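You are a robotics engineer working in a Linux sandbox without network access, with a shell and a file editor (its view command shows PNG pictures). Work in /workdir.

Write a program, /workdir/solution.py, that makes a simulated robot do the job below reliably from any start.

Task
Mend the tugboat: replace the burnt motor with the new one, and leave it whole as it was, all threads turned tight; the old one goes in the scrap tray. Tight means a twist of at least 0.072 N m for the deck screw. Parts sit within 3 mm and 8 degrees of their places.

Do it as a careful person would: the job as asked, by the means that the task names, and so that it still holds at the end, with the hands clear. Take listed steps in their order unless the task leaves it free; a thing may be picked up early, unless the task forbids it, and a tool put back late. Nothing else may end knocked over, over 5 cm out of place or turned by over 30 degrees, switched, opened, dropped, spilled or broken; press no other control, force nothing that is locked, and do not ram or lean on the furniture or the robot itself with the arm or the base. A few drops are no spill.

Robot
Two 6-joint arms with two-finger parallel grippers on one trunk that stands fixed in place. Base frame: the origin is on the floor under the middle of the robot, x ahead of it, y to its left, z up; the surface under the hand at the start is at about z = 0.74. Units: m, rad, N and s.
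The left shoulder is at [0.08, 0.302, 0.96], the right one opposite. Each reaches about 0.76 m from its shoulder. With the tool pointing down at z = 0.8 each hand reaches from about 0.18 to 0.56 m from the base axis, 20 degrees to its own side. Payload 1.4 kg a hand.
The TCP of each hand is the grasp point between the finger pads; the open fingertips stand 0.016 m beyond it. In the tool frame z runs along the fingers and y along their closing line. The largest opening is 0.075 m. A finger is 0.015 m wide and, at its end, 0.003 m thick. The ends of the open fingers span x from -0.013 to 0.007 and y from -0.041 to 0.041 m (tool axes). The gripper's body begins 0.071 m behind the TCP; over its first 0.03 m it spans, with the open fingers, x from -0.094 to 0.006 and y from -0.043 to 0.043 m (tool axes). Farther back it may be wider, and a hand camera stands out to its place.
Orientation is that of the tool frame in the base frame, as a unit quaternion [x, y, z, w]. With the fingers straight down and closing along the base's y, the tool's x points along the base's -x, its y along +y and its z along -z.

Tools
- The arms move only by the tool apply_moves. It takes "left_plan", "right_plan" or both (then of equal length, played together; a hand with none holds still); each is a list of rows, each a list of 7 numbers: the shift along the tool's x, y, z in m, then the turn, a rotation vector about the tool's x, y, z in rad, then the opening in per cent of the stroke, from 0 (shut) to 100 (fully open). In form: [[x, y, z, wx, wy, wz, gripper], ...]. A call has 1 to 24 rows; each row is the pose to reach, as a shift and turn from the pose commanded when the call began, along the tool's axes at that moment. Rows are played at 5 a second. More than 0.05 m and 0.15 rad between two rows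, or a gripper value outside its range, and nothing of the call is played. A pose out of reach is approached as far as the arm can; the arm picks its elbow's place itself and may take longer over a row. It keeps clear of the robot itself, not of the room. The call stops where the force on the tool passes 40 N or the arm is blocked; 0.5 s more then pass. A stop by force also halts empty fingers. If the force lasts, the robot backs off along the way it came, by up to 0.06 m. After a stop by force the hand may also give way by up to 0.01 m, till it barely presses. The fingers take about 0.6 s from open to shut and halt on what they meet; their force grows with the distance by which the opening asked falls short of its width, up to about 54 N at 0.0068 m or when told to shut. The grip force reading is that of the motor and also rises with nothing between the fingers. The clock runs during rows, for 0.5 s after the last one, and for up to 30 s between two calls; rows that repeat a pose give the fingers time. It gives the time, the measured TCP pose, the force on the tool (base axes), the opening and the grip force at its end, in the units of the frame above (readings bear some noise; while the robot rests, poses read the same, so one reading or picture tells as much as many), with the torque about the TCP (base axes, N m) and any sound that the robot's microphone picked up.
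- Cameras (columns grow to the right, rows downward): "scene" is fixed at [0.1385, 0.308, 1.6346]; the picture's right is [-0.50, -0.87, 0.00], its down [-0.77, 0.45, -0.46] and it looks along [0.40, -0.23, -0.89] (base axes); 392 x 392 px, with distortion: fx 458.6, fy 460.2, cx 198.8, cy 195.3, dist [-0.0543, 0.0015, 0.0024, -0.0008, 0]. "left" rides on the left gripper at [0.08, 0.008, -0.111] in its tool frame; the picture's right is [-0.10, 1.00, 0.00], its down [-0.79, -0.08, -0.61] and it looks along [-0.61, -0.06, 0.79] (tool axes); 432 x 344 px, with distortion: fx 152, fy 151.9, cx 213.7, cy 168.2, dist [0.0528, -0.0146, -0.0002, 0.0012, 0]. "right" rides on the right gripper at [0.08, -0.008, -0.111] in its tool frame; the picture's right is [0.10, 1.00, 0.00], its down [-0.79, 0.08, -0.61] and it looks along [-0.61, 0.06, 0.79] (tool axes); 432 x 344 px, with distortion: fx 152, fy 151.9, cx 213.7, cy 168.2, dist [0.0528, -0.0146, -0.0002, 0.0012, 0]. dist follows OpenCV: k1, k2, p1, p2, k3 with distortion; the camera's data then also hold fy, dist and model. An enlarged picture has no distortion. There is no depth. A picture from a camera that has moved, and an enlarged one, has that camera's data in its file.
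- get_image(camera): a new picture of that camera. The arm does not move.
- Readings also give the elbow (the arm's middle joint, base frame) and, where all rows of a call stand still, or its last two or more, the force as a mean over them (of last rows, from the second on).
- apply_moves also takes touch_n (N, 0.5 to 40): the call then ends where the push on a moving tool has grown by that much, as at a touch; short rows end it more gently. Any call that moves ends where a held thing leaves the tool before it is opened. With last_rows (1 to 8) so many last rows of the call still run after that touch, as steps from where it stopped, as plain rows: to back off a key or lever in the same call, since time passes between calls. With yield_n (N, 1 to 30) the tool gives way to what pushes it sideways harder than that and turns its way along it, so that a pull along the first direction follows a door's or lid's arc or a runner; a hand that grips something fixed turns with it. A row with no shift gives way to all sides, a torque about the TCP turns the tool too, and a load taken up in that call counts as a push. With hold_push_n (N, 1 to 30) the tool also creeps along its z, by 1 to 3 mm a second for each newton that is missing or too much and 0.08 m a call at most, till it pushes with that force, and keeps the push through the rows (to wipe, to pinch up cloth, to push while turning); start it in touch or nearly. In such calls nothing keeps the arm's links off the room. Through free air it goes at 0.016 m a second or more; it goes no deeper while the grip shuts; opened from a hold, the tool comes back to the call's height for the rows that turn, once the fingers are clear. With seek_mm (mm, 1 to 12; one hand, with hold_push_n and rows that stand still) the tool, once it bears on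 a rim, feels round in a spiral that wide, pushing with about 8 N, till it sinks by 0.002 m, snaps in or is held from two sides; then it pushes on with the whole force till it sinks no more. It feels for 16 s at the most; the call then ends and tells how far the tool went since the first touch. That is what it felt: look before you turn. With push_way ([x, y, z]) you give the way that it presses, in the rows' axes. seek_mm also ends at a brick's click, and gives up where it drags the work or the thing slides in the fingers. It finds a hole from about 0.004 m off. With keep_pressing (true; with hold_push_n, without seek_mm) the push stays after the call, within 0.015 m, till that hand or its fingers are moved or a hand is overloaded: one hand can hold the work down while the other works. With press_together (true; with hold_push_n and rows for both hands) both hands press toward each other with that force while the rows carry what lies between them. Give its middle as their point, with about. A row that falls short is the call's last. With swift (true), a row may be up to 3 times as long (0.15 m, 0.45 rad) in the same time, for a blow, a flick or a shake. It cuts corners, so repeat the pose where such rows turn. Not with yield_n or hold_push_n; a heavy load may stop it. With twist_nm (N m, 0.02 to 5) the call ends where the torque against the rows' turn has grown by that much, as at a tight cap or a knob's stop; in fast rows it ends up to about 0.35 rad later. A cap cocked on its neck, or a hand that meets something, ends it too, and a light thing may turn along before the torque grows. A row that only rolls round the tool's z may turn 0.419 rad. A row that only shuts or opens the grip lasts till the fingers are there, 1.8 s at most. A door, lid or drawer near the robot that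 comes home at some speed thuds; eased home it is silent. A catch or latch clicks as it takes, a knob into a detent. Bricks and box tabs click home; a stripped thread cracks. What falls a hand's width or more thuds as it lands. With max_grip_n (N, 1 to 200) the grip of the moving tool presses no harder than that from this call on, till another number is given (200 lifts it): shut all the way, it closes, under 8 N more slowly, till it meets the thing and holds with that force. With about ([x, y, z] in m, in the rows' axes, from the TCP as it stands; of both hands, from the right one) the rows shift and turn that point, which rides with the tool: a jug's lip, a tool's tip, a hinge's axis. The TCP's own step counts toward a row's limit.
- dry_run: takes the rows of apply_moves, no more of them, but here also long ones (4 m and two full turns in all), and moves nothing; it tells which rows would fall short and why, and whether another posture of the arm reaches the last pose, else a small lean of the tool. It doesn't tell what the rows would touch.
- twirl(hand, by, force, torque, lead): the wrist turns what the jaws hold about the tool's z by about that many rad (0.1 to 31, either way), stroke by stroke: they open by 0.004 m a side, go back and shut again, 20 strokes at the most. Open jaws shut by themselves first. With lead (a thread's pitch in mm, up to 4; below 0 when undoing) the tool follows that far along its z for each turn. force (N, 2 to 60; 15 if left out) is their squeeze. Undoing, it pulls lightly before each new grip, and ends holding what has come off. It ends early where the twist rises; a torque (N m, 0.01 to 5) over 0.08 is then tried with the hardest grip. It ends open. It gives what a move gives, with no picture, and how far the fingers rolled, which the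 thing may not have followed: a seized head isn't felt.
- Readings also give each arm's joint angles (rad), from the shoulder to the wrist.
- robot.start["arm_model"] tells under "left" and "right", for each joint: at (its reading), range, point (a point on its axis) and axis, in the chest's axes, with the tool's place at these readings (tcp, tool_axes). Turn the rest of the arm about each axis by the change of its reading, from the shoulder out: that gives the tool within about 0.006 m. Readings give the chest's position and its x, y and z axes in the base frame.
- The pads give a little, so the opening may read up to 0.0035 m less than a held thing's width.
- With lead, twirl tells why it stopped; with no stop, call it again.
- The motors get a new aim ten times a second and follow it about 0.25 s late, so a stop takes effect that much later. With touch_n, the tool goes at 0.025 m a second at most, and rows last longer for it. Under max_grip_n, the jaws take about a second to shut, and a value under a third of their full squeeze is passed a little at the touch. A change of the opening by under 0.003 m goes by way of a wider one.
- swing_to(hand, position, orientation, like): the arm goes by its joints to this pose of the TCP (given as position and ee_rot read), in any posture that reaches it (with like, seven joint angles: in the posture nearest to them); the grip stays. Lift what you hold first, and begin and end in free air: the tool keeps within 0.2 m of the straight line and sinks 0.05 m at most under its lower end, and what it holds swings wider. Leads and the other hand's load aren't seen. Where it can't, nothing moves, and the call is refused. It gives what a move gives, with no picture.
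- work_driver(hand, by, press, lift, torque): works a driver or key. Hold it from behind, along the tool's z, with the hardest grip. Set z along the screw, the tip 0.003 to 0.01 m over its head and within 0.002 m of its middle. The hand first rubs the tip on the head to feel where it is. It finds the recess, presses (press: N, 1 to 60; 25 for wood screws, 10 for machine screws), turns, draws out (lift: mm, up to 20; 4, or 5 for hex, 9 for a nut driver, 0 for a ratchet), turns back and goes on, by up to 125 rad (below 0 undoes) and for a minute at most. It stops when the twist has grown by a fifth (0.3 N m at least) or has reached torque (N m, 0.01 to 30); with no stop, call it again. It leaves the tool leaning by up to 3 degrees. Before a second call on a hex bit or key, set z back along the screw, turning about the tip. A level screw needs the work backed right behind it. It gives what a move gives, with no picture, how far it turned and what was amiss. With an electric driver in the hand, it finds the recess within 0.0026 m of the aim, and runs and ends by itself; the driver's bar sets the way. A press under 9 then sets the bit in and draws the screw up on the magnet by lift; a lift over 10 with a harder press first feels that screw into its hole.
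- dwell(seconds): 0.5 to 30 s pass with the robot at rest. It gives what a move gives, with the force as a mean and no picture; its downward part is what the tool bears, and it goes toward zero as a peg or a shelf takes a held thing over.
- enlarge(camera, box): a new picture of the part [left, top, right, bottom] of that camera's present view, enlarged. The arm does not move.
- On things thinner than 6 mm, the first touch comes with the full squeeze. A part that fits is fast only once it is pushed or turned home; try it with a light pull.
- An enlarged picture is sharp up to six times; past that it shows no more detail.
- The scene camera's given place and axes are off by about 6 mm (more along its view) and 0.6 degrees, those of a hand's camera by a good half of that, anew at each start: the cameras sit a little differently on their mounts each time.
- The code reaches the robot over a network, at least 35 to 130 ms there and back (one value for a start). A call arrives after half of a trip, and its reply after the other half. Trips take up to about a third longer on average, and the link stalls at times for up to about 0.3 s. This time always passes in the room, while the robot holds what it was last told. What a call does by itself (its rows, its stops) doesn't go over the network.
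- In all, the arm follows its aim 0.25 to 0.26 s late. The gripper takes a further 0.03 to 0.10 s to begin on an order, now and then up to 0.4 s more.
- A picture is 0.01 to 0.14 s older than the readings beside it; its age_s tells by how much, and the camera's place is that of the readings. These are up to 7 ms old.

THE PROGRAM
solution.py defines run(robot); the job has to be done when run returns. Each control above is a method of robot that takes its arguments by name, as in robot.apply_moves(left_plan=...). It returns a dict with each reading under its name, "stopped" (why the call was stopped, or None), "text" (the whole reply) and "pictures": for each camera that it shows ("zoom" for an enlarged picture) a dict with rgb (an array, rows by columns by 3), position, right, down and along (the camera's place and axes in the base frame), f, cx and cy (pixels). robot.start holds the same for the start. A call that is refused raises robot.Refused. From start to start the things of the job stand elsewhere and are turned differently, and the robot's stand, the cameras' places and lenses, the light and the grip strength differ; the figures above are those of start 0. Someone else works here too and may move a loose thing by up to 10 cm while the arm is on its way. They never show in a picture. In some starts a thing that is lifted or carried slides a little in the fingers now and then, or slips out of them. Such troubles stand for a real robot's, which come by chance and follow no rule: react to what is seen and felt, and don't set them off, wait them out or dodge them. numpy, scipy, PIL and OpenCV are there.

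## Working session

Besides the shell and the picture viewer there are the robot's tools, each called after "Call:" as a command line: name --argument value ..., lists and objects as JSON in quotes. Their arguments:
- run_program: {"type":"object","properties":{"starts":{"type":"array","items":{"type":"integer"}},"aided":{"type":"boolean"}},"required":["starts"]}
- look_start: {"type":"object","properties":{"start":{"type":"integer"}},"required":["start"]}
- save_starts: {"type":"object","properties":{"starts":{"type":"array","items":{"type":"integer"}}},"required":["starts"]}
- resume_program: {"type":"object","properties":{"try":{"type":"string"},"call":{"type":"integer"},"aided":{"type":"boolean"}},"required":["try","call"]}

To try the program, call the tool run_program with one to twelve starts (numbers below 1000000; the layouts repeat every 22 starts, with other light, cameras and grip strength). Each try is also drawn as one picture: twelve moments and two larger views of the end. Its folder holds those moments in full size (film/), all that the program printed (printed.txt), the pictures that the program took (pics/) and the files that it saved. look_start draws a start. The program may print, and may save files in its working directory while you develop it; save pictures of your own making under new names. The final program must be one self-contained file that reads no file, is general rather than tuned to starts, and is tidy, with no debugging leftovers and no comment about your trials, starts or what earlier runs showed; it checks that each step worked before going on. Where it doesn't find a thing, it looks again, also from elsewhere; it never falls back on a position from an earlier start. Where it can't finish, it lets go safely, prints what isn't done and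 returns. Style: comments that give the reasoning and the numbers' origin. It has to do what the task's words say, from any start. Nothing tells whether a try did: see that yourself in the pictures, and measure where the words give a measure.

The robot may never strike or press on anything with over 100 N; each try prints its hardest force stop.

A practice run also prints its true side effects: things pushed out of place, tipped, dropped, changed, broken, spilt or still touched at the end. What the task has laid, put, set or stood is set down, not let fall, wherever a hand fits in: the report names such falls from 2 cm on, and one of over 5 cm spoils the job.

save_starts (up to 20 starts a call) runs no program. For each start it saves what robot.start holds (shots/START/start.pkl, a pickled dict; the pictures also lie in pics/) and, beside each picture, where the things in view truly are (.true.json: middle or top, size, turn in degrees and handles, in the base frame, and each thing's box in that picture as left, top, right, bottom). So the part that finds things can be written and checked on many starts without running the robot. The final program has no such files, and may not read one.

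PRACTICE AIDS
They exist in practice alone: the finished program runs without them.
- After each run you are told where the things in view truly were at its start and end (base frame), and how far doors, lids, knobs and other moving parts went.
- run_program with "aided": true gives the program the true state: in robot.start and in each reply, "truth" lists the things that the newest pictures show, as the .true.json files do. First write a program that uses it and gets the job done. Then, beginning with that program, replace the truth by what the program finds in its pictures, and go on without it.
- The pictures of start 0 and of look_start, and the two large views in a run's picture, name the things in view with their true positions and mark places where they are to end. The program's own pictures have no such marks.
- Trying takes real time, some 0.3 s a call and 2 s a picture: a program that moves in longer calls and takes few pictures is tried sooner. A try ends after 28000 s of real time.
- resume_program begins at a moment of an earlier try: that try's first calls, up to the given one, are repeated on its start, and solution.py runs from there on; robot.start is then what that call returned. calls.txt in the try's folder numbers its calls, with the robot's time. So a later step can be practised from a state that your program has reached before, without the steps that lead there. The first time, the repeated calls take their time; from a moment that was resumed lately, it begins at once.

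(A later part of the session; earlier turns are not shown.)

```bash
cd /workdir/dev/src; cat a_geometry.py b_shapes.py c_vision.py
```

```text
"""Replace the burnt motor of the toy tugboat.

The left hand does the work and the right one holds the hull down while snap fits are pulled. The screwdriver stays
where it is: upright it would need the hand some 0.2 m above the boat, where the arm does not reach that far, and the
screw heads stand proud enough for the fingers. The loosened screws stay in their holes and travel with the deck.

Lengths are in mm. Places are given in the stand's frame: origin on the table under the middle of the boat, y towards
the stern, z up. The joint readings are several mm and degrees off, so each hand keeps measuring its true pose by
fitting the edges of the stand and the boat in its own pictures. The parts' sizes were measured in such pictures.
"""
from itertools import product

import cv2
import numpy as np
from scipy.interpolate import CubicSpline
from scipy.optimize import least_squares
from scipy.spatial import ConvexHull
from scipy.spatial.transform import Rotation


class Failed(Exception):
    """A step could not be done; the text says what is wrong."""


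# ---------------------------------------------------------------------------------------------------------- geometry

UP = np.array([0., 0., 1.])
TIP = np.array([0., 0., 15.5])  # middle of the fingertips' ends, in the tool frame


def unit(v):
    return v / (np.linalg.norm(v, axis=-1, keepdims=True) + 1e-12)


def rot(v):
    return cv2.Rodrigues(np.asarray(v, float))[0]


def rotvec(R):
    return Rotation.from_matrix(R[:3, :3]).as_rotvec()


def pose(p=(0, 0, 0), R=np.eye(3)):
    T = np.eye(4)
    T[:3, :3], T[:3, 3] = R, p
    return T


def level(x=0., y=0., z=0., yaw=0.):
    """Pose of an upright thing; yaw in degrees."""
    return pose((x, y, z), rot(UP * np.radians(yaw)))


def heading(T):
    """Yaw of an upright thing, in degrees."""
    return np.degrees(np.arctan2(T[1, 0], T[0, 0]))


def inv(T):
    return pose(-T[:3, :3].T @ T[:3, 3], T[:3, :3].T)


def apply(T, points):
    return np.asarray(points, float) @ T[:3, :3].T + T[:3, 3]


def raised(T, dz):
    return level(z=dz) @ T


def difference(A, B):
    """Shift and turn that take pose A to pose B, in the axes that both are given in."""
    return np.r_[B[:3, 3] - A[:3, 3], rotvec(B[:3, :3] @ A[:3, :3].T)]


def nudged(T, change):
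    return pose(T[:3, 3] + change[:3], rot(change[3:]) @ T[:3, :3])


def between(A, B, step, turn=0.1):
    """Poses on the straight way from A (left out) to B, at most step mm and turn rad apart."""
    change = difference(A, B)
    n = int(np.ceil(max(1e-6, np.linalg.norm(change[:3]) / step, np.linalg.norm(change[3:]) / turn)))
    return [nudged(A, change * k / n) for k in range(1, n + 1)]


def down(yaw=0., pitch=0., roll=0.):
    """Tool axes with the fingers down, in degrees. At yaw 0 they close along y and the camera is on the robot's side.

    Pitch leans the hand towards its camera and keeps the pads upright; roll leans it along the closing line.
    """
    yaw, pitch, roll = np.radians([yaw, pitch, roll])
    return rot(UP * yaw) @ np.diag([-1., 1., -1.]) @ rot([0, -pitch, 0]) @ rot([roll, 0, 0])


def tool_at(place, R, point=TIP):
    """The tool pose with axes R that puts a point of the tool at this place."""
    return pose(np.asarray(place, float) - R @ point, R)


def miss(A, B):
    """How far apart two poses are, in mm and degrees."""
    change = difference(A, B)
    return np.linalg.norm(change[:3]), np.degrees(np.linalg.norm(change[3:]))


# ------------------------------------------------------------------------------------------------ shapes of the parts
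# An edge point is a row of 12 numbers: its place, the direction along the edge, the direction out of the part, and
# weights on red, green and blue whose sum drops from the part to what lies beside it.

WOOD, METAL, WHITE, GREY_ON_RED = (1, -.3, 0), (-.5, -.5, 1), (0, 0, 1), (-1, .5, .5)
BLUE, YELLOW, DARK, GREY_ON_GREEN = (-1, -.3, .8), (.5, .7, -1), (-.4, -.6, -.2), (1.2, -1.6, .9)


def edge(places, along, out, colour):
    return np.hstack([np.broadcast_to(np.asarray(a, float), np.shape(places)) for a in (places, along, out, colour)])


def loop(corners, step):
    """Evenly spaced points round a closed polygon, and the direction of the side that each lies on."""
    sides = np.roll(corners, -1, 0) - corners
    ends = np.cumsum(np.linalg.norm(sides, axis=1))
    n = max(8, int(ends[-1] / step))
    s = (np.arange(n) + .5) / n * ends[-1]
    k = np.searchsorted(ends, s)
    along = unit(sides[k])
    return corners[k] + sides[k] - along * (ends[k] - s)[:, None], along


def contour(corners, colour, step=3., inward=False):
    """Edge round a level polygon, given anticlockwise."""
    places, along = loop(corners, step)
    return edge(places, along, np.cross(along, UP) * (-1 if inward else 1), colour)


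def circle(x, y, z, radius, n=24):
    a = np.arange(n) * 2 * np.pi / n
    return np.c_[x + radius * np.cos(a), y + radius * np.sin(a), np.full(n, z)]


def oblong(half_x, half_y, z):
    return np.array([[half_x, -half_y, z], [half_x, half_y, z], [-half_x, half_y, z], [-half_x, -half_y, z]], float)


def box(xs, ys, zs):
    return np.array(list(product(xs, ys, zs)), float)


def post(x, y, radius, bottom, top):
    return np.r_[circle(x, y, bottom, radius), circle(x, y, top, radius)]


def gunwale(z, offset=0.):
    """The boat's outline seen from above: the middle of its 2.4 mm wide rim, moved outward by offset."""
    y = [-88, -84.5, -75.5, -65.5, -55, -48, -40, -30, 0, 30, 55, 65.5, 70.5, 75.5, 80.5, 84.5, 86.5, 88]
    x = [0, 5.1, 11.6, 17.8, 23.5, 26, 27.6, 28.5, 29.1, 29.1, 28.8, 27.9, 26.7, 24, 19.1, 13.6, 9.1, 0]
    knots = np.c_[x + [-a for a in x[-2::-1]], y + y[-2::-1]]
    s = np.r_[0, np.cumsum(np.linalg.norm(np.diff(knots, axis=0), axis=1))]
    spline = CubicSpline(s, knots, bc_type='periodic')
    s = np.linspace(0, s[-1], 96, endpoint=False)
    return np.c_[spline(s) + offset * unit(spline(s, 1))[:, ::-1] * [1, -1], np.full(len(s), z)]


class Solid:
    """A convex piece of a part. It hides what is behind it; given a colour, its silhouette counts as an edge."""

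    def __init__(self, corners, colour=None, step=1.5):
        hull = ConvexHull(corners)
        self.corners, self.planes = corners[hull.vertices], np.unique(hull.equations.round(3), axis=0)
        self.colour, self.step = colour, step

    def crossing(self, points, eye, grow):
        """Where the lines from the points (0) to the eye (1) enter the solid, and whether they meet it at all."""
        slope = (eye - points) @ self.planes[:, :3].T + 1e-9
        s = (grow - points @ self.planes[:, :3].T - self.planes[:, 3]) / slope
        enter = np.where(slope < 0, s, -np.inf).max(1)
        return enter, enter < np.where(slope > 0, s, np.inf).min(1)

    def silhouette(self, eye):
        rays = self.corners - eye
        axes = np.linalg.svd(rays.mean(0)[None])[2]
        picture = 1000 * rays @ axes[1:].T / (rays @ axes[:1].T)
        places, along = loop(self.corners[cv2.convexHull(picture.astype('f4'), returnPoints=False)[:, 0]], self.step)
        out = unit(np.cross(along, places - eye))
        out *= np.sign(((places - self.corners.mean(0)) * out).sum(1))[:, None]
        return edge(places, along, out, self.colour)


class Shape:
    def __init__(self, edges=(), solids=()):
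        self.fixed, self.solids = np.vstack([np.zeros((0, 12)), *edges]), list(solids)
        self.corners = np.vstack([self.fixed[:, :3]] + [s.corners for s in self.solids])

    def edges(self, eye):
        found = [self.fixed]
        for solid in self.solids:
            if solid.colour:
                e = solid.silhouette(eye)
                for other in self.solids:  # where two pieces of one colour overlap, no edge shows
                    if other is not solid and other.colour == solid.colour:
                        e = e[~other.crossing(e[:, :3] + .8 * e[:, 6:9], eye, 0)[1]]
                found.append(e)
        return np.vstack(found)

    def hides(self, points, eye, grow):
        hidden = np.zeros(len(points), bool)
        for solid in self.solids:
            enter, met = solid.crossing(points, eye, grow)
            hidden |= met & (enter > 0) & (enter < 1)
        return hidden


def motor_shape(can, ends):
    """Origin in the middle of the body, shaft along y: a 20 mm can with flats 15 mm apart, a cap and a coupling."""
    def along_y(section, *ys):
        return np.vstack([np.c_[section[:, 0], np.full(len(section), y), section[:, 1]] for y in ys])
    section = np.clip(circle(0, 0, 0, 10), -10, [10, 7.5, 0]).clip([-10, -7.5, 0])
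    return Shape(solids=[Solid(along_y(section, -13, -9), ends), Solid(along_y(section, -13, 13), can),
                         Solid(along_y(circle(0, 0, 0, 2.5), 16, 24), ends, 1.)])


def hand_shape(gap):
    """The fingers, gap apart, and the gripper's body, in the tool frame."""
    def line(a, b, out, n, start, end):
        return edge(a + np.linspace(start, end, n)[:, None] * (b - a), unit(b - a), out, DARK)
    edges, solids = [], [Solid(box((-94, 8), (-gap / 2 - 32, gap / 2 + 32), (-110, -48)))]
    for side in (1, -1):
        back, front = (np.array(p) * [1, side, 1] + [0, side * gap / 2, 0] for p in (
            [[6, 2.8, 15.5], [6, 7.6, -11.3], [6, 12.8, -24], [6, 30, -50]],
            [[6, 0, 15.5], [-6.4, 0, 15.5], [-26.9, .5, -9], [-70, 0, -50], [6, 0, -50]]))
        edges += [line(back[0], back[1], (0, side, 0), 14, .1, .9), line(back[1], back[2], (0, side, 0), 14, .1, 1),
                  line(front[0], back[0], UP, 4, .3, .6), line(front[0], front[1], (0, -side, 0), 8, .25, .85),
                  line(front[1], front[2], (0, -side, 0), 14, .15, 1)]
        solids.append(Solid(np.r_[back[[0, 1, 3]], front]))
    return Shape(edges, solids)


SCREWS = {'aft': (9, 70), 'fore': (-5, -35)}
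FUNNEL = (0, 22)
STAND = Shape([contour(oblong(42, 116, 8), WOOD, 4)]
              + [contour(circle(x, y, 8.5, 3.4), METAL, 1.7) for x, y in product((-34, 34), (-109, 109))],
              [Solid(box((-42, 42), (-116, 116), (0, 8)))])
HULL_BODY = Solid(np.r_[gunwale(48, 1.2)[::3], gunwale(8)[::3] * [.9, .87, 1]])
CLOSED_HULL = Shape(solids=[HULL_BODY])
OPEN_HULL = Shape([contour(gunwale(48, -1.2), GREY_ON_RED, 4, inward=True)]
                  + [contour(circle(x, y, 48, 5.4), (0, 1, -.5), 2) for x, y in SCREWS.values()],
                  [HULL_BODY, Solid(post(0, -12, 2.5, 48, 63))])
# The other parts have their origins on their undersides; HOME says where these lie in the hull.
DECK = Shape([contour(gunwale(12, 1.2), WHITE, 5), contour(gunwale(12, -1.2), WHITE, 5, inward=True)],
             [Solid(np.r_[gunwale(4, 1.2)[::3], gunwale(7, 1.2)[::3]]), Solid(box((-20, 20), (-50, 50), (0, 4))), Solid(post(*FUNNEL, 10, 7, 34)),
              Solid(post(*FUNNEL, 10, 34, 42), (-1, 0, 0), 2)])
WHEELHOUSE = Shape(solids=[Solid(box((-20, 20), (-27, 27), (31.5, 33)), BLUE, 2.5),
                           Solid(box((-18, 18), (-25, 25), (0, 31)))])
CLIP = Shape(solids=[Solid(box(xs, (-5, 5), zs), YELLOW)
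                     for xs, zs in (((-13, 13), (15.5, 18)), ((-13, -11), (0, 16)), ((11, 13), (0, 16)))])
NEW_MOTOR, BURNT_MOTOR = motor_shape(GREY_ON_GREEN, WHITE), motor_shape((-1, -.6, 0), None)
TRAY = Shape(solids=[Solid(np.r_[oblong(60, 44, 25), oblong(54, 50, 25), oblong(50, 40, 0)], DARK, 4)])
SHAPES = {'deck': DECK, 'wheelhouse': WHEELHOUSE, 'clip': CLIP, 'new motor': NEW_MOTOR, 'burnt motor': BURNT_MOTOR,
          'scrap tray': TRAY}
HOME = {'deck': level(0, 0, 44), 'wheelhouse': level(0, -22, 51), 'clip': level(0, 30, 24),
        'new motor': level(0, 28, 31.5), 'burnt motor': level(0, 28, 31.5)}


# ------------------------------------------------------------------------------------------------------------ vision

class Body:
    """A shape at a pose, with how far (3 x mm, 3 x rad, in its own axes) a fit may expect it to be from there."""

    def __init__(self, shape, T, spread=0., riders=()):
        self.shape, self.T, self.expected = shape, T.copy(), T.copy()
        self.spread = np.maximum(np.broadcast_to(spread, 6), 1e-6)
        self.riders = [(shape, np.eye(4)), *riders]  # further shapes that are fixed to this one
        self.seen = self.matched = 0

    def edges(self, eye):
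        found = []
        for shape, T in self.riders:
            e = shape.edges(apply(inv(self.T @ T), eye))
            found.append(np.c_[apply(T, e[:, :3]), e[:, 3:6] @ T[:3, :3].T, e[:, 6:9] @ T[:3, :3].T, e[:, 9:]])
        return np.vstack(found)

    def hides(self, points, eye, grow):
        back = [(shape, inv(self.T @ T)) for shape, T in self.riders]
        return np.any([shape.hides(apply(T, points), apply(T, eye), grow) for shape, T in back], axis=0)

    @property
    def share(self):
        """The share of its edge points in view that the last fit laid on colour steps."""
        return self.matched / max(self.seen, 20)


class View:
    """An undistorted picture, its camera's pose, and the bodies that may hide parts of what is fitted in it."""
    PAD = 160  # px; room for the widest slide, turn and zoom together

    def __init__(self, picture, camera, screens=()):
        self.rgb, self.f, self.centre = picture['rgb'], picture['f'], np.array([picture['cx'], picture['cy']])
        self.smooth = cv2.GaussianBlur(self.rgb.astype('f4'), (0, 0), .8)
        self.camera, self.screens, self.maps = camera.copy(), list(screens), {}

    def pixels(self, points):
        c = apply(inv(self.camera), points)
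        return self.centre + self.f * c[..., :2] / np.maximum(c[..., 2:], 1)

    def rays(self, pixels):
        return unit(np.insert((np.asarray(pixels, float) - self.centre) / self.f, 2, 1, -1) @ self.camera[:3, :3].T)

    def on_level(self, pixels, z):
        rays = self.rays(pixels)
        return self.camera[:3, 3] + rays * (z - self.camera[2, 3]) / rays[..., 2:]

    def shows(self, points, bodies=(), grow=-.7):
        u = self.pixels(points)
        shown = (u > 2).all(1) & (u < np.array(self.rgb.shape[1::-1]) - 3).all(1)
        for body in (*bodies, *self.screens):
            shown[shown] = ~body.hides(points[shown], self.camera[:3, 3], grow if body in bodies else max(grow, 1.))
        return shown

    def sample(self, pixels):
        return cv2.remap(self.smooth, pixels.astype('f4'), None, cv2.INTER_LINEAR, borderMode=cv2.BORDER_REPLICATE)

    def outline(self, body, bodies):
        """A body's visible edge points (in its own frame), with their pixels, outward normals and colour weights."""
        e = body.edges(self.camera[:3, 3])
        e = e[self.shows(apply(body.T, e[:, :3]), bodies)]
        u, along, out = (self.pixels(apply(body.T, e[:, :3] + .1 * d)) for d in (0, e[:, 3:6], e[:, 6:9]))
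        normal = unit(along - u)[:, ::-1] * [-1, 1]
        return e[:, :3], u, normal * np.where((normal * (out - u)).sum(1) < 0, -1, 1)[:, None], e[:, 9:]

    def matches(self, body, bodies, span):
        """For each edge point the pixel of the nearest clear colour step, and a weight (0 if there is none)."""
        points, u, normal, colour = self.outline(body, bodies)
        if not len(u):
            return points, u, normal, np.zeros(0)
        across = u[:, None] + np.arange(-span - 3, span + 4)[:, None] * normal[:, None]
        profile = np.mean([self.sample(across + a * normal[:, None, ::-1] * [-1, 1]) for a in (-1, 0, 1)], axis=0)
        f = (profile * colour[:, None]).sum(2)
        step = (f[:, :-4] + 2 * f[:, 1:-3] - 2 * f[:, 3:-1] - f[:, 4:]) / 3
        step /= 60 + .5 * np.percentile(profile.max(2), 75, axis=1)[:, None]  # alike in dim and in bright light
        s, mid, i = np.arange(-span, span + 1), step[:, 1:-1], np.arange(len(u))
        peaks = (mid >= step[:, :-2]) & (mid > step[:, 2:]) & (mid > .05)  # weaker steps are grain or soft shadows
        merit = np.where(peaks, np.sqrt(np.abs(mid)) * np.exp(-.5 * (s / (.8 * span)) ** 2), 0)
        k = merit.argmax(1)
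        a, b, c = step[i, k], step[i, k + 1], step[i, k + 2]
        offset = s[k] + np.clip(.5 * (a - c) / np.minimum(a - 2 * b + c, -1e-9), -.5, .5)
        return points, u + normal * offset[:, None], normal, np.where(merit[i, k] > 0, np.clip(b / .15, 0, 1), 0)

    def step_map(self, colour, sector, stride):
        """The picture's steps in one colour and one of 16 directions, widened to the stride and padded for sliding."""
        key = (*colour, sector, stride)
        if key not in self.maps:
            f, angle = (self.smooth @ colour).astype('f4'), sector * np.pi / 8
            step = -(np.cos(angle) * cv2.Sobel(f, -1, 1, 0) + np.sin(angle) * cv2.Sobel(f, -1, 0, 1)) / 3
            step = (step / (60 + .5 * cv2.blur(self.smooth.max(2), (9, 9))) - .02).clip(0, .15).astype('f4')
            step = cv2.GaussianBlur(cv2.dilate(step, np.ones((stride | 1, stride | 1), 'u1')), (0, 0), .5 + stride / 3)
            self.maps[key] = np.pad(step, self.PAD)
        return self.maps[key]

    def slide(self, bodies, reach, turns=(0,), zooms=(0,)):
        """Slide (by up to reach px), turn and scale the bodies' edges to where most of them lie on colour steps.

        Returns the score, the edge points, their best pixels and the scale.
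        """
        found = [self.outline(body, bodies) for body in bodies]
        points = np.vstack([apply(body.T, f[0]) for body, f in zip(bodies, found)])
        u, normal, colour = (np.vstack([f[k] for f in found]) for k in (1, 2, 3))
        best = (0, points, u, 1)
        if len(u) < 10:
            return best
        stride = int(np.clip(reach / 12, 2, 5))
        reach, arm = int(min(reach, 80) / stride) * stride, u - u.mean(0)
        sectors = np.round(np.arctan2(normal[:, 1], normal[:, 0]) * 8 / np.pi).astype(int) % 16
        maps = [self.step_map(c, sector, stride) for c, sector in zip(colour, sectors)]
        for turn, zoom in product(turns, zooms):
            moved = u + zoom * arm + np.radians(turn) * arm[:, ::-1] * [-1, 1]
            score = sum(m[y - reach:y + reach + 1:stride, x - reach:x + reach + 1:stride]
                        for m, (x, y) in zip(maps, np.round(moved).astype(int) + self.PAD)) / len(u)
            if score.max() > best[0]:
                shift = np.array(np.unravel_index(score.argmax(), score.shape))[::-1] * stride - reach
                best = (score.max(), points, moved + shift, 1 + zoom)
        return best

    def swing_camera(self, bodies, reach, **search):
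        """Rough alignment that puts the error down to the camera."""
        score, points, pixels, scale = self.slide(bodies, reach, **search)
        if score:
            self.camera[:3, 3] += (self.camera[:3, 3] - points.mean(0)) * (1 / scale - 1)
            turn = Rotation.align_vectors(unit(points - self.camera[:3, 3]), self.rays(pixels))[0]
            self.camera[:3, :3] = turn.as_matrix() @ self.camera[:3, :3]

    def place_body(self, body, reach, yaws=(0,)):
        """Rough alignment that moves a body over the table, by up to reach mm, and turns it by one of the yaws."""
        start, best = body.T, (0, body.T)
        reach *= self.f / np.linalg.norm(start[:3, 3] - self.camera[:3, 3])
        for yaw in yaws:
            body.T = start @ level(yaw=yaw)
            score, points, pixels, _ = self.slide([body], reach)
            if score > best[0]:
                best = (score, pose((self.on_level(pixels, points[:, 2:]) - points).mean(0)) @ body.T)
        body.T = body.expected = best[1]

    def fit(self, bodies, prior=None, pivot=None, expected=None, spans=(8, 5, 3, 2, 2)):
        """Move the bodies and the camera until the edges lie on the picture's colour steps (robust Gauss-Newton).

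        The camera is taken to be off from the expected pose by a shift of the pivot and a turn about it, with the
        covariance prior; without one it is held. Returns that shift and turn, and their covariance after the fit.
        """
        prior = np.eye(6) * 1e-12 if prior is None else prior
        expected = self.camera if expected is None else expected
        mount = pose(expected[:3, 3] if pivot is None else pivot)
        lever = inv(mount) @ expected
        change = difference(mount, self.camera @ inv(lever))
        scale = np.concatenate([np.sqrt(np.diag(prior))] + [body.spread for body in bodies])
        stiffness = np.diag(1 / scale ** 2)
        stiffness[:6, :6] = np.linalg.inv(prior)
        for span in spans:
            found = [self.matches(body, bodies, span) for body in bodies]
            for tolerance in np.maximum(1.2, span * np.array([1, .7, .5, .4])):
                offsets = [difference(np.eye(4), inv(body.expected) @ body.T) for body in bodies]
                H, pull = stiffness.copy(), -stiffness @ np.concatenate([change] + offsets)
                for k, (body, (local, goal, normal, weight)) in enumerate(zip(bodies, found), 1):
                    points = apply(body.T, local)
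                    c = apply(inv(self.camera), points)
                    error = ((goal - self.pixels(points)) * normal).sum(1)
                    slope = np.c_[normal, -(normal * c[:, :2]).sum(1) / c[:, 2]] * self.f / c[:, 2:]
                    slope = slope @ self.camera[:3, :3].T
                    own = slope @ body.T[:3, :3]
                    J = np.zeros((len(points), len(scale)))
                    J[:, :6] = -np.c_[slope, np.cross(points - mount[:3, 3] - change[:3], slope)]
                    J[:, 6 * k:6 * k + 6] = np.c_[own, np.cross(local, own)]
                    # Neighbouring points err alike, so each counts as good to 2 px only.
                    w = weight * np.clip(1 - (error / tolerance) ** 2, 0, 1) ** 2 / 2 ** 2
                    H += J.T @ (J * w[:, None])
                    pull += J.T @ (w * error)
                    body.seen, body.matched = len(points), int(((weight > 0) & (np.abs(error) < 1.5)).sum())
                covariance = np.linalg.inv(H * np.outer(scale, scale)) * np.outer(scale, scale)
                move = (covariance @ pull).reshape(-1, 6)
                change = change + move[0]
                self.camera = nudged(mount, change) @ lever
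                for body, m in zip(bodies, move[1:]):
                    body.T = body.T @ nudged(np.eye(4), m)
        return change, covariance[:6, :6]


def camera_pose(picture):
    u, _, vt = np.linalg.svd(np.c_[picture['right'], picture['down'], picture['along']])
    return pose(1000 * np.array(picture['position']), u @ vt)


class Lens:
    def __init__(self, link, name):
        picture = link.robot.start['pictures'][name]
        self.link, self.name, self.pose = link, name, camera_pose(picture)
        self.f, self.centre = picture['f'], np.array([picture['cx'], picture['cy']])
        self.size, self.checked = np.array(picture['rgb'].shape[1::-1], float), False

    def shoot(self, camera, points=None, margin=0., screens=()):
        """An enlarged picture that just holds the points and margin mm round them (without points: all there is)."""
        half, middle = self.size / 2, self.size / 2
        if points is not None:
            c = apply(inv(camera), np.atleast_2d(points))
            depth = np.maximum(c[:, 2:], 30)
            u, pad = self.centre + self.f * c[:, :2] / depth, self.f * margin / depth
            low, high = (u - pad).min(0).clip(0, self.size), (u + pad).max(0).clip(0, self.size)
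            half = half * np.clip(((high - low) / self.size).max(), 1 / 6, 1)  # sharp up to six times
            middle = np.clip((low + high) / 2, half, self.size - half)
        reply = self.link.call('enlarge', camera=self.name, box=np.r_[middle - half, middle + half].tolist())
        return View(reply['pictures']['zoom'], camera, screens)
```

```bash
cd /workdir/dev/src; cat d_arm.py
```

```text
# -------------------------------------------------------------------------------------------------------------- arms

class Link:
    """The robot, its newest readings, and the stand's pose in its base frame."""

    def __init__(self, robot):
        self.robot, self.reading = robot, robot.start
        self.stand = level(480, 100, 740)  # the middle of the table before the robot, until the stand is found

    def call(self, name, **arguments):
        reply = getattr(self.robot, name)(**arguments)
        if 'left_position' in reply:
            self.reading = reply
        return reply


class Chain:
    """An arm's kinematics in the base frame. Of the seven joints listed, the third is a dummy."""
    USED = [0, 1, 3, 4, 5, 6]

    def __init__(self, model, chest):
        self.zero, self.range = np.array(model['at'])[self.USED], np.array(model['range'])[self.USED]
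        self.range[2, 0] = .3  # short of a straight elbow, where the arm could not move in and out
        self.points = apply(chest, 1000 * np.array(model['point'])[self.USED])
        self.axes = unit(np.array(model['axis'])[self.USED]) @ chest[:3, :3].T
        axes = Rotation.from_matrix(np.array(model['tool_axes']).T).as_matrix()
        self.tool = chest @ pose(1000 * np.array(model['tcp']), axes)

    def forward(self, q):
        """The tool's pose and its change per radian of each joint."""
        R, p, points, axes = np.eye(3), np.zeros(3), [], []
        for point, axis, angle in zip(self.points, self.axes, q - self.zero):
            points.append(R @ point + p)
            axes.append(R @ axis)
            R = R @ rot(axis * angle)
            p = points[-1] - R @ point
        T = pose(p, R) @ self.tool
        return T, np.r_[np.cross(axes, T[:3, 3] - points).T, np.transpose(axes)]

    def solve(self, T, q=None):
        """Joint angles for a tool pose, or None if the arm is too short."""
        if q is None:  # elbow up, the shoulder turned to the wrist, and the last joint making up the yaw
            wrist = apply(T, (-44, 0, -170)) - self.points[0]
            swing = -np.arctan2(wrist[1], wrist[0])
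            q = np.array([swing, .7, 1.3, 1, 1.57, np.radians(heading(T @ np.diag([-1, 1, -1, 1]))) + swing])
        weight = np.array([.005, .005, .005, 1, 1, 1])
        for _ in range(20):
            F, J = self.forward(q)
            error, J = difference(F, T) * weight, J * weight[:, None]
            if np.abs(error).max() < 3e-4:
                return q
            step = np.linalg.solve(J.T @ J + 2e-4 * np.eye(6), J.T @ error)
            q = q + step * min(1, .6 / np.abs(step).max())
            q[2] = max(q[2], .25)
        return None

    def margin(self, q):
        """How far the nearest joint is from its end, in rad."""
        return -1. if q is None else min((q - self.range[:, 0]).min(), (self.range[:, 1] - q).min())


class Arm:
    """One arm with its camera. It takes true tool poses in the stand's frame and makes up for the arm's errors."""
    # Friction keeps each joint this far behind its command (rad), measured on slow moves in free air.
    LAG = np.array([2, 6, 4.5, 10, 11, 11]) * 1e-3
    STIFFNESS = np.array([320, 380, 350, 20, 20, 10])  # N m/rad, measured by pressing on the table
    # What the readings may be off by: the stand's pose (3 x mm, 3 x rad), each joint's zero, and the play of each
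    # joint, which changes sides with its motion (rad).
    DOUBT = np.r_[10, 10, 6, .003, .003, .02, .012, .012, .015, .025, .025, .03, .003, .002, .002, .003, .003, .005]
    DRIFT = np.array([2, 1.5, 1.5, 2, 2.5, 3]) * 1e-3  # what that leaves unexplained from one look to the next

    def __init__(self, link, name):
        self.link, self.name, self.lens = link, name, Lens(link, name)
        start = link.robot.start
        axes = Rotation.from_matrix(np.array(start['chest axes']).T).as_matrix()
        self.chain = Chain(start['arm_model'][name], pose(1000 * np.array(start['chest position']), axes))
        self.eye = inv(self.read) @ self.lens.pose
        self.errors, self.doubt, self.looked_at = np.zeros(18), np.diag(self.DOUBT ** 2), self.q
        self.command, self.planned, self.sides, self.lost = self.read, self.q, np.zeros(6), False
        self.aim, self.opening = self.true, 75.
        self.load = None  # name of the part in the hand, and its pose in the tool frame

    def value(self, key):
        return self.link.reading[f'{self.name}_{key}']

    @property
    def read(self):
        return pose(1000 * np.array(self.value('position')), Rotation.from_quat(self.value('ee_rot')).as_matrix())

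    @property
    def q(self):
        return np.array(self.value('joint angles'))[Chain.USED]

    @property
    def gap(self):
        return 1000 * self.value('finger_gap')

    @property
    def true(self):
        return inv(self.link.stand) @ nudged(self.read, self.effect(self.q) @ self.errors)

    @property
    def unsure(self):
        """By how many mm the tool's place is in doubt."""
        H = self.effect(self.q)[:3]
        return np.sqrt(np.trace(H @ self.doubt @ H.T))

    def effect(self, q):
        """How each of the errors shifts and turns the tool, in the base frame."""
        T, J = self.chain.forward(q)
        shift = np.eye(6)
        shift[:3, 3:] = np.cross(np.eye(3), T[:3, 3] - self.link.stand[:3, 3]).T
        return np.c_[shift, J, J * self.sides]

    def joints(self, T, q=None):
        """The joint readings at which the tool is truly at T (None if it can't be), and the pose read there."""
        T = read = self.link.stand @ T
        near = self.q if q is None else q
        for _ in range(1 if q is not None else 2):
            read = nudged(T, -self.effect(near) @ self.errors)
            q = self.chain.solve(read, q)
            if q is None:
                break
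            near = q
        return q, read

    def margin(self, *poses):
        """The least joint margin over these poses; none where the wrist would come close to the robot's trunk."""
        worst = 9.
        for T in poses:
            wrist = apply(self.link.stand @ T, (-44, 0, -200))
            worst = min(worst, self.chain.margin(self.joints(T)[0]) if wrist[0] > 170 else -1)
            if worst < 0:
                break
        return worst

    def pose_at(self, q):
        return inv(self.link.stand) @ nudged(self.chain.forward(q)[0], self.effect(q) @ self.errors)

    def follow(self, poses, push=0., free=True, lead=.8, shake=(), **options):
        """Move through the poses, one a row, then stay at the last with the joints offset by the rows of shake.

        Each joint is commanded ahead by lead times its lag, and by as much as it yields when the fingertips press
        down with push N (one number, or one for each pose). A free move ends in the air, so what it misses by tells
        how far the robot's command is from the one kept here. Returns the replies' texts.
        """
        commands = []
        for T, force in zip(poses, np.broadcast_to(push, len(poses))):
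            q, read = self.joints(T, self.planned)
            if self.chain.margin(q) < 0:
                raise Failed(f'the {self.name} arm does not reach')
            self.sides = np.clip(self.sides + 4 * (q - self.planned) / self.LAG, -1, 1)
            self.planned, self.aim, J = q, T, self.chain.forward(q)[1]
            torques = J.T @ np.r_[-UP, np.cross(read[:3, :3] @ TIP, -UP)] * force / 1000
            commands.append(nudged(read, J @ (lead * self.sides * self.LAG + torques / self.STIFFNESS)))
        commands += [nudged(read, J @ offset) for offset in shake]
        rows, size = [], 2.5 if options.get('swift') else 1
        for command in commands:  # a row may step 50 mm and 0.15 rad
            rows += between(rows[-1] if rows else self.command, command, 48 * size, .147 * size)
        text = ''
        for k in range(0, len(rows), 24):
            steps = [inv(self.command) @ T for T in rows[k:k + 24]]
            plan = [[*(T[:3, 3] / 1000).tolist(), *rotvec(T).tolist(), self.opening / .75] for T in steps]
            reply = self.link.call('apply_moves', **{self.name + '_plan': plan}, **options)
            text += reply['text'] + '\n'
            if reply['stopped'] or 'out of reach' in reply['text']:
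                self.command, self.planned, self.aim, self.lost = self.read, self.q, self.true, True
                return text + 'cut short'
            self.command = rows[k:k + 24][-1]
        if free and not np.any(push):
            trust = .9 if self.lost else .6 if len(shake) else .2
            self.command, self.lost = nudged(self.command, trust * difference(read, self.read)), False
        return text

    def press(self, force, start=0.):
        """Press down (below 0: pull up) with about this force in N, from the height at which the tool now is."""
        T = raised(self.aim, (apply(self.true, TIP) - apply(self.aim, TIP))[2])
        forces = np.linspace(start, force, 2 + int(abs(force - start) / 3))[1:]
        return self.follow([T] * len(forces), forces, free=False, lead=0)

    def move(self, T, step=20., **options):
        return self.follow(between(self.aim, T, step) + [T], **options)

    def settle(self, T, tolerance=.8, point=TIP):
        """Come to rest at T in free air. A dying shake just wider than the joints' lag frees them from friction."""
        shake = [self.LAG * [1, 1, -1, 1, 1, 1] * size for size in np.repeat([2.2, -1.9, 1.5, -1.1, 0], 3)]
        for _ in range(4):
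            self.follow(between(self.aim, T, 15), shake=shake)
            self.sides = np.array([-.5, -.5, .5, -.5, -.5, -.5])  # the last swing leaves the play on this side
            error = np.linalg.norm((apply(self.true, point) - apply(T, point))[:2])
            if error < tolerance:
                break
        if error > 3:
            raise Failed(f'the {self.name} hand does not come to rest where it should')

    def jaws(self, opening, force=None):
        """Set the opening in mm. The command stays as it is, so the hand goes on pressing if it was."""
        self.opening = float(opening)
        plan = [[0, 0, 0, 0, 0, 0, self.opening / .75]] * (3 if force else 2)
        limit = {'max_grip_n': force} if force else {}
        return self.link.call('apply_moves', **{self.name + '_plan': plan}, **limit)['text']

    def screens(self):
        """The hand and its load, as things that stand in the way of a camera."""
        load = [(SHAPES[self.load[0]], self.load[1])] if self.load else []
        return [Body(hand_shape(self.gap), self.true, riders=load)]

    def limbs(self):
        """Upper arm, forearm, wrist and camera stalk as thick beams."""
        shoulder, elbow = apply(inv(self.link.stand), [self.chain.points[1], 1000 * np.array(self.value('elbow'))])
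        wrist, palm, camera = apply(self.true, [(-30, 0, -240), (-44, 0, -120), (70, 0, -120)])
        beams = ((shoulder, elbow, 50), (elbow, wrist, 55), (wrist, palm, 60), (palm, camera, 40))
        return Body(Shape(solids=[Solid(np.vstack([end + box(*[(-r, r)] * 3) for end in ends])) for *ends, r in beams]),
                    np.eye(4))

    def outline(self, opening=None):
        """Points on the hand and its load that would touch something first, in the tool frame."""
        half = (self.gap if self.load else self.opening if opening is None else opening) / 2
        fingers = [(x, side * (half + thick * k), z) for k in (0, 1) for side in (1, -1) for x, thick, z in (
            (6, 3, 15.5), (-6, 3, 15.5), (6, 5, 3), (-16, 5, 3), (6, 8, -10), (-27, 8, -10), (6, 15, -30),
            (-38, 11, -20), (-49, 15, -30), (-60, 22, -40), (6, 30, -50), (-70, 30, -50))]
        body = box(np.linspace(-100, 12, 5), np.linspace(-50, 50, 5), (-66, -110))
        camera = box((54, 88, 122), (-32, 0, 32), (-88, -152))
        points = np.r_[fingers, body, camera, box((-95, 10), (-50, 50), (-170, -240))]
        return np.r_[points, apply(self.load[1], SHAPES[self.load[0]].corners)] if self.load else points

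    def shoot(self, points=None, margin=0., screens=()):
        return self.lens.shoot(self.true @ self.eye, points, margin, [*self.screens(), *screens])

    def calibrate(self):
        """Find where the camera really sits on the hand, from how it sees the fingers at two openings."""
        shots = []
        for opening in (25, 75):
            self.jaws(opening, 200)
            fingers = Body(Shape([hand_shape((self.gap + opening) / 2).fixed]), np.eye(4))
            shots.append((self.lens.shoot(self.eye, box((-25, 6), (-50, 50), (-24, 16)), 4), fingers))
        view, fingers = shots[0]
        view.swing_camera([fingers], 16)
        # The camera's tilt is known better than its place, so the shift found is put down to the place.
        place = TIP + self.eye[:3, :3] @ view.camera[:3, :3].T @ (view.camera[:3, 3] - TIP)
        change = np.r_[place - self.eye[:3, 3], 0, 0, 0]

        def misfit(change):
            errors = [change / [2, 2, 2, .004, .004, .004]]
            for (view, _), (points, goal, normal, weight) in zip(shots, found):
                view.camera = nudged(self.eye, change)
                errors.append(((goal - view.pixels(points)) * normal).sum(1)[weight > 0])
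            return np.concatenate(errors)
        for span in (8, 4, 3):
            for view, _ in shots:
                view.camera = nudged(self.eye, change)
            found = [view.matches(fingers, [], span) for view, fingers in shots]
            change = least_squares(misfit, change, loss='cauchy', f_scale=.6, x_scale=[1, 1, 1] + [1e-3] * 3).x
        self.eye = nudged(self.eye, change)

    def learn(self, view, bodies):
        """Fit a view of this hand's camera and update the errors by it (a Kalman step). False if it fits badly."""
        q, doubt = self.q, self.doubt.copy()
        doubt[6:12, 6:12] += np.diag(self.DRIFT ** 2 + (.008 * (q - self.looked_at)) ** 2)
        H = np.kron(np.eye(2), self.link.stand[:3, :3].T) @ self.effect(q)
        prior, expected, starts = H @ doubt @ H.T, self.true @ self.eye, [body.T for body in bodies]
        for wide in ((True,) if self.unsure > 6 else (False, True)):
            view.camera = expected.copy()
            for body, T in zip(bodies, starts):
                body.T = T
            if wide:
                view.swing_camera(bodies, min(60, .16 * view.f), turns=range(-6, 7, 2), zooms=np.linspace(-.08, .08, 5))
            else:
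                view.swing_camera(bodies, 10)
            change, left = view.fit(bodies, prior, self.true[:3, 3], expected)
            if sum(b.matched for b in bodies) > max(40, .55 * sum(b.seen for b in bodies)):
                gain = doubt @ H.T @ np.linalg.inv(prior)
                self.errors = self.errors + gain @ change
                self.doubt, self.looked_at = doubt - gain @ (prior - left) @ gain.T, q
                self.aim = self.aim @ inv(expected @ inv(self.eye)) @ self.true
                return True
        view.camera = expected
        return False
```

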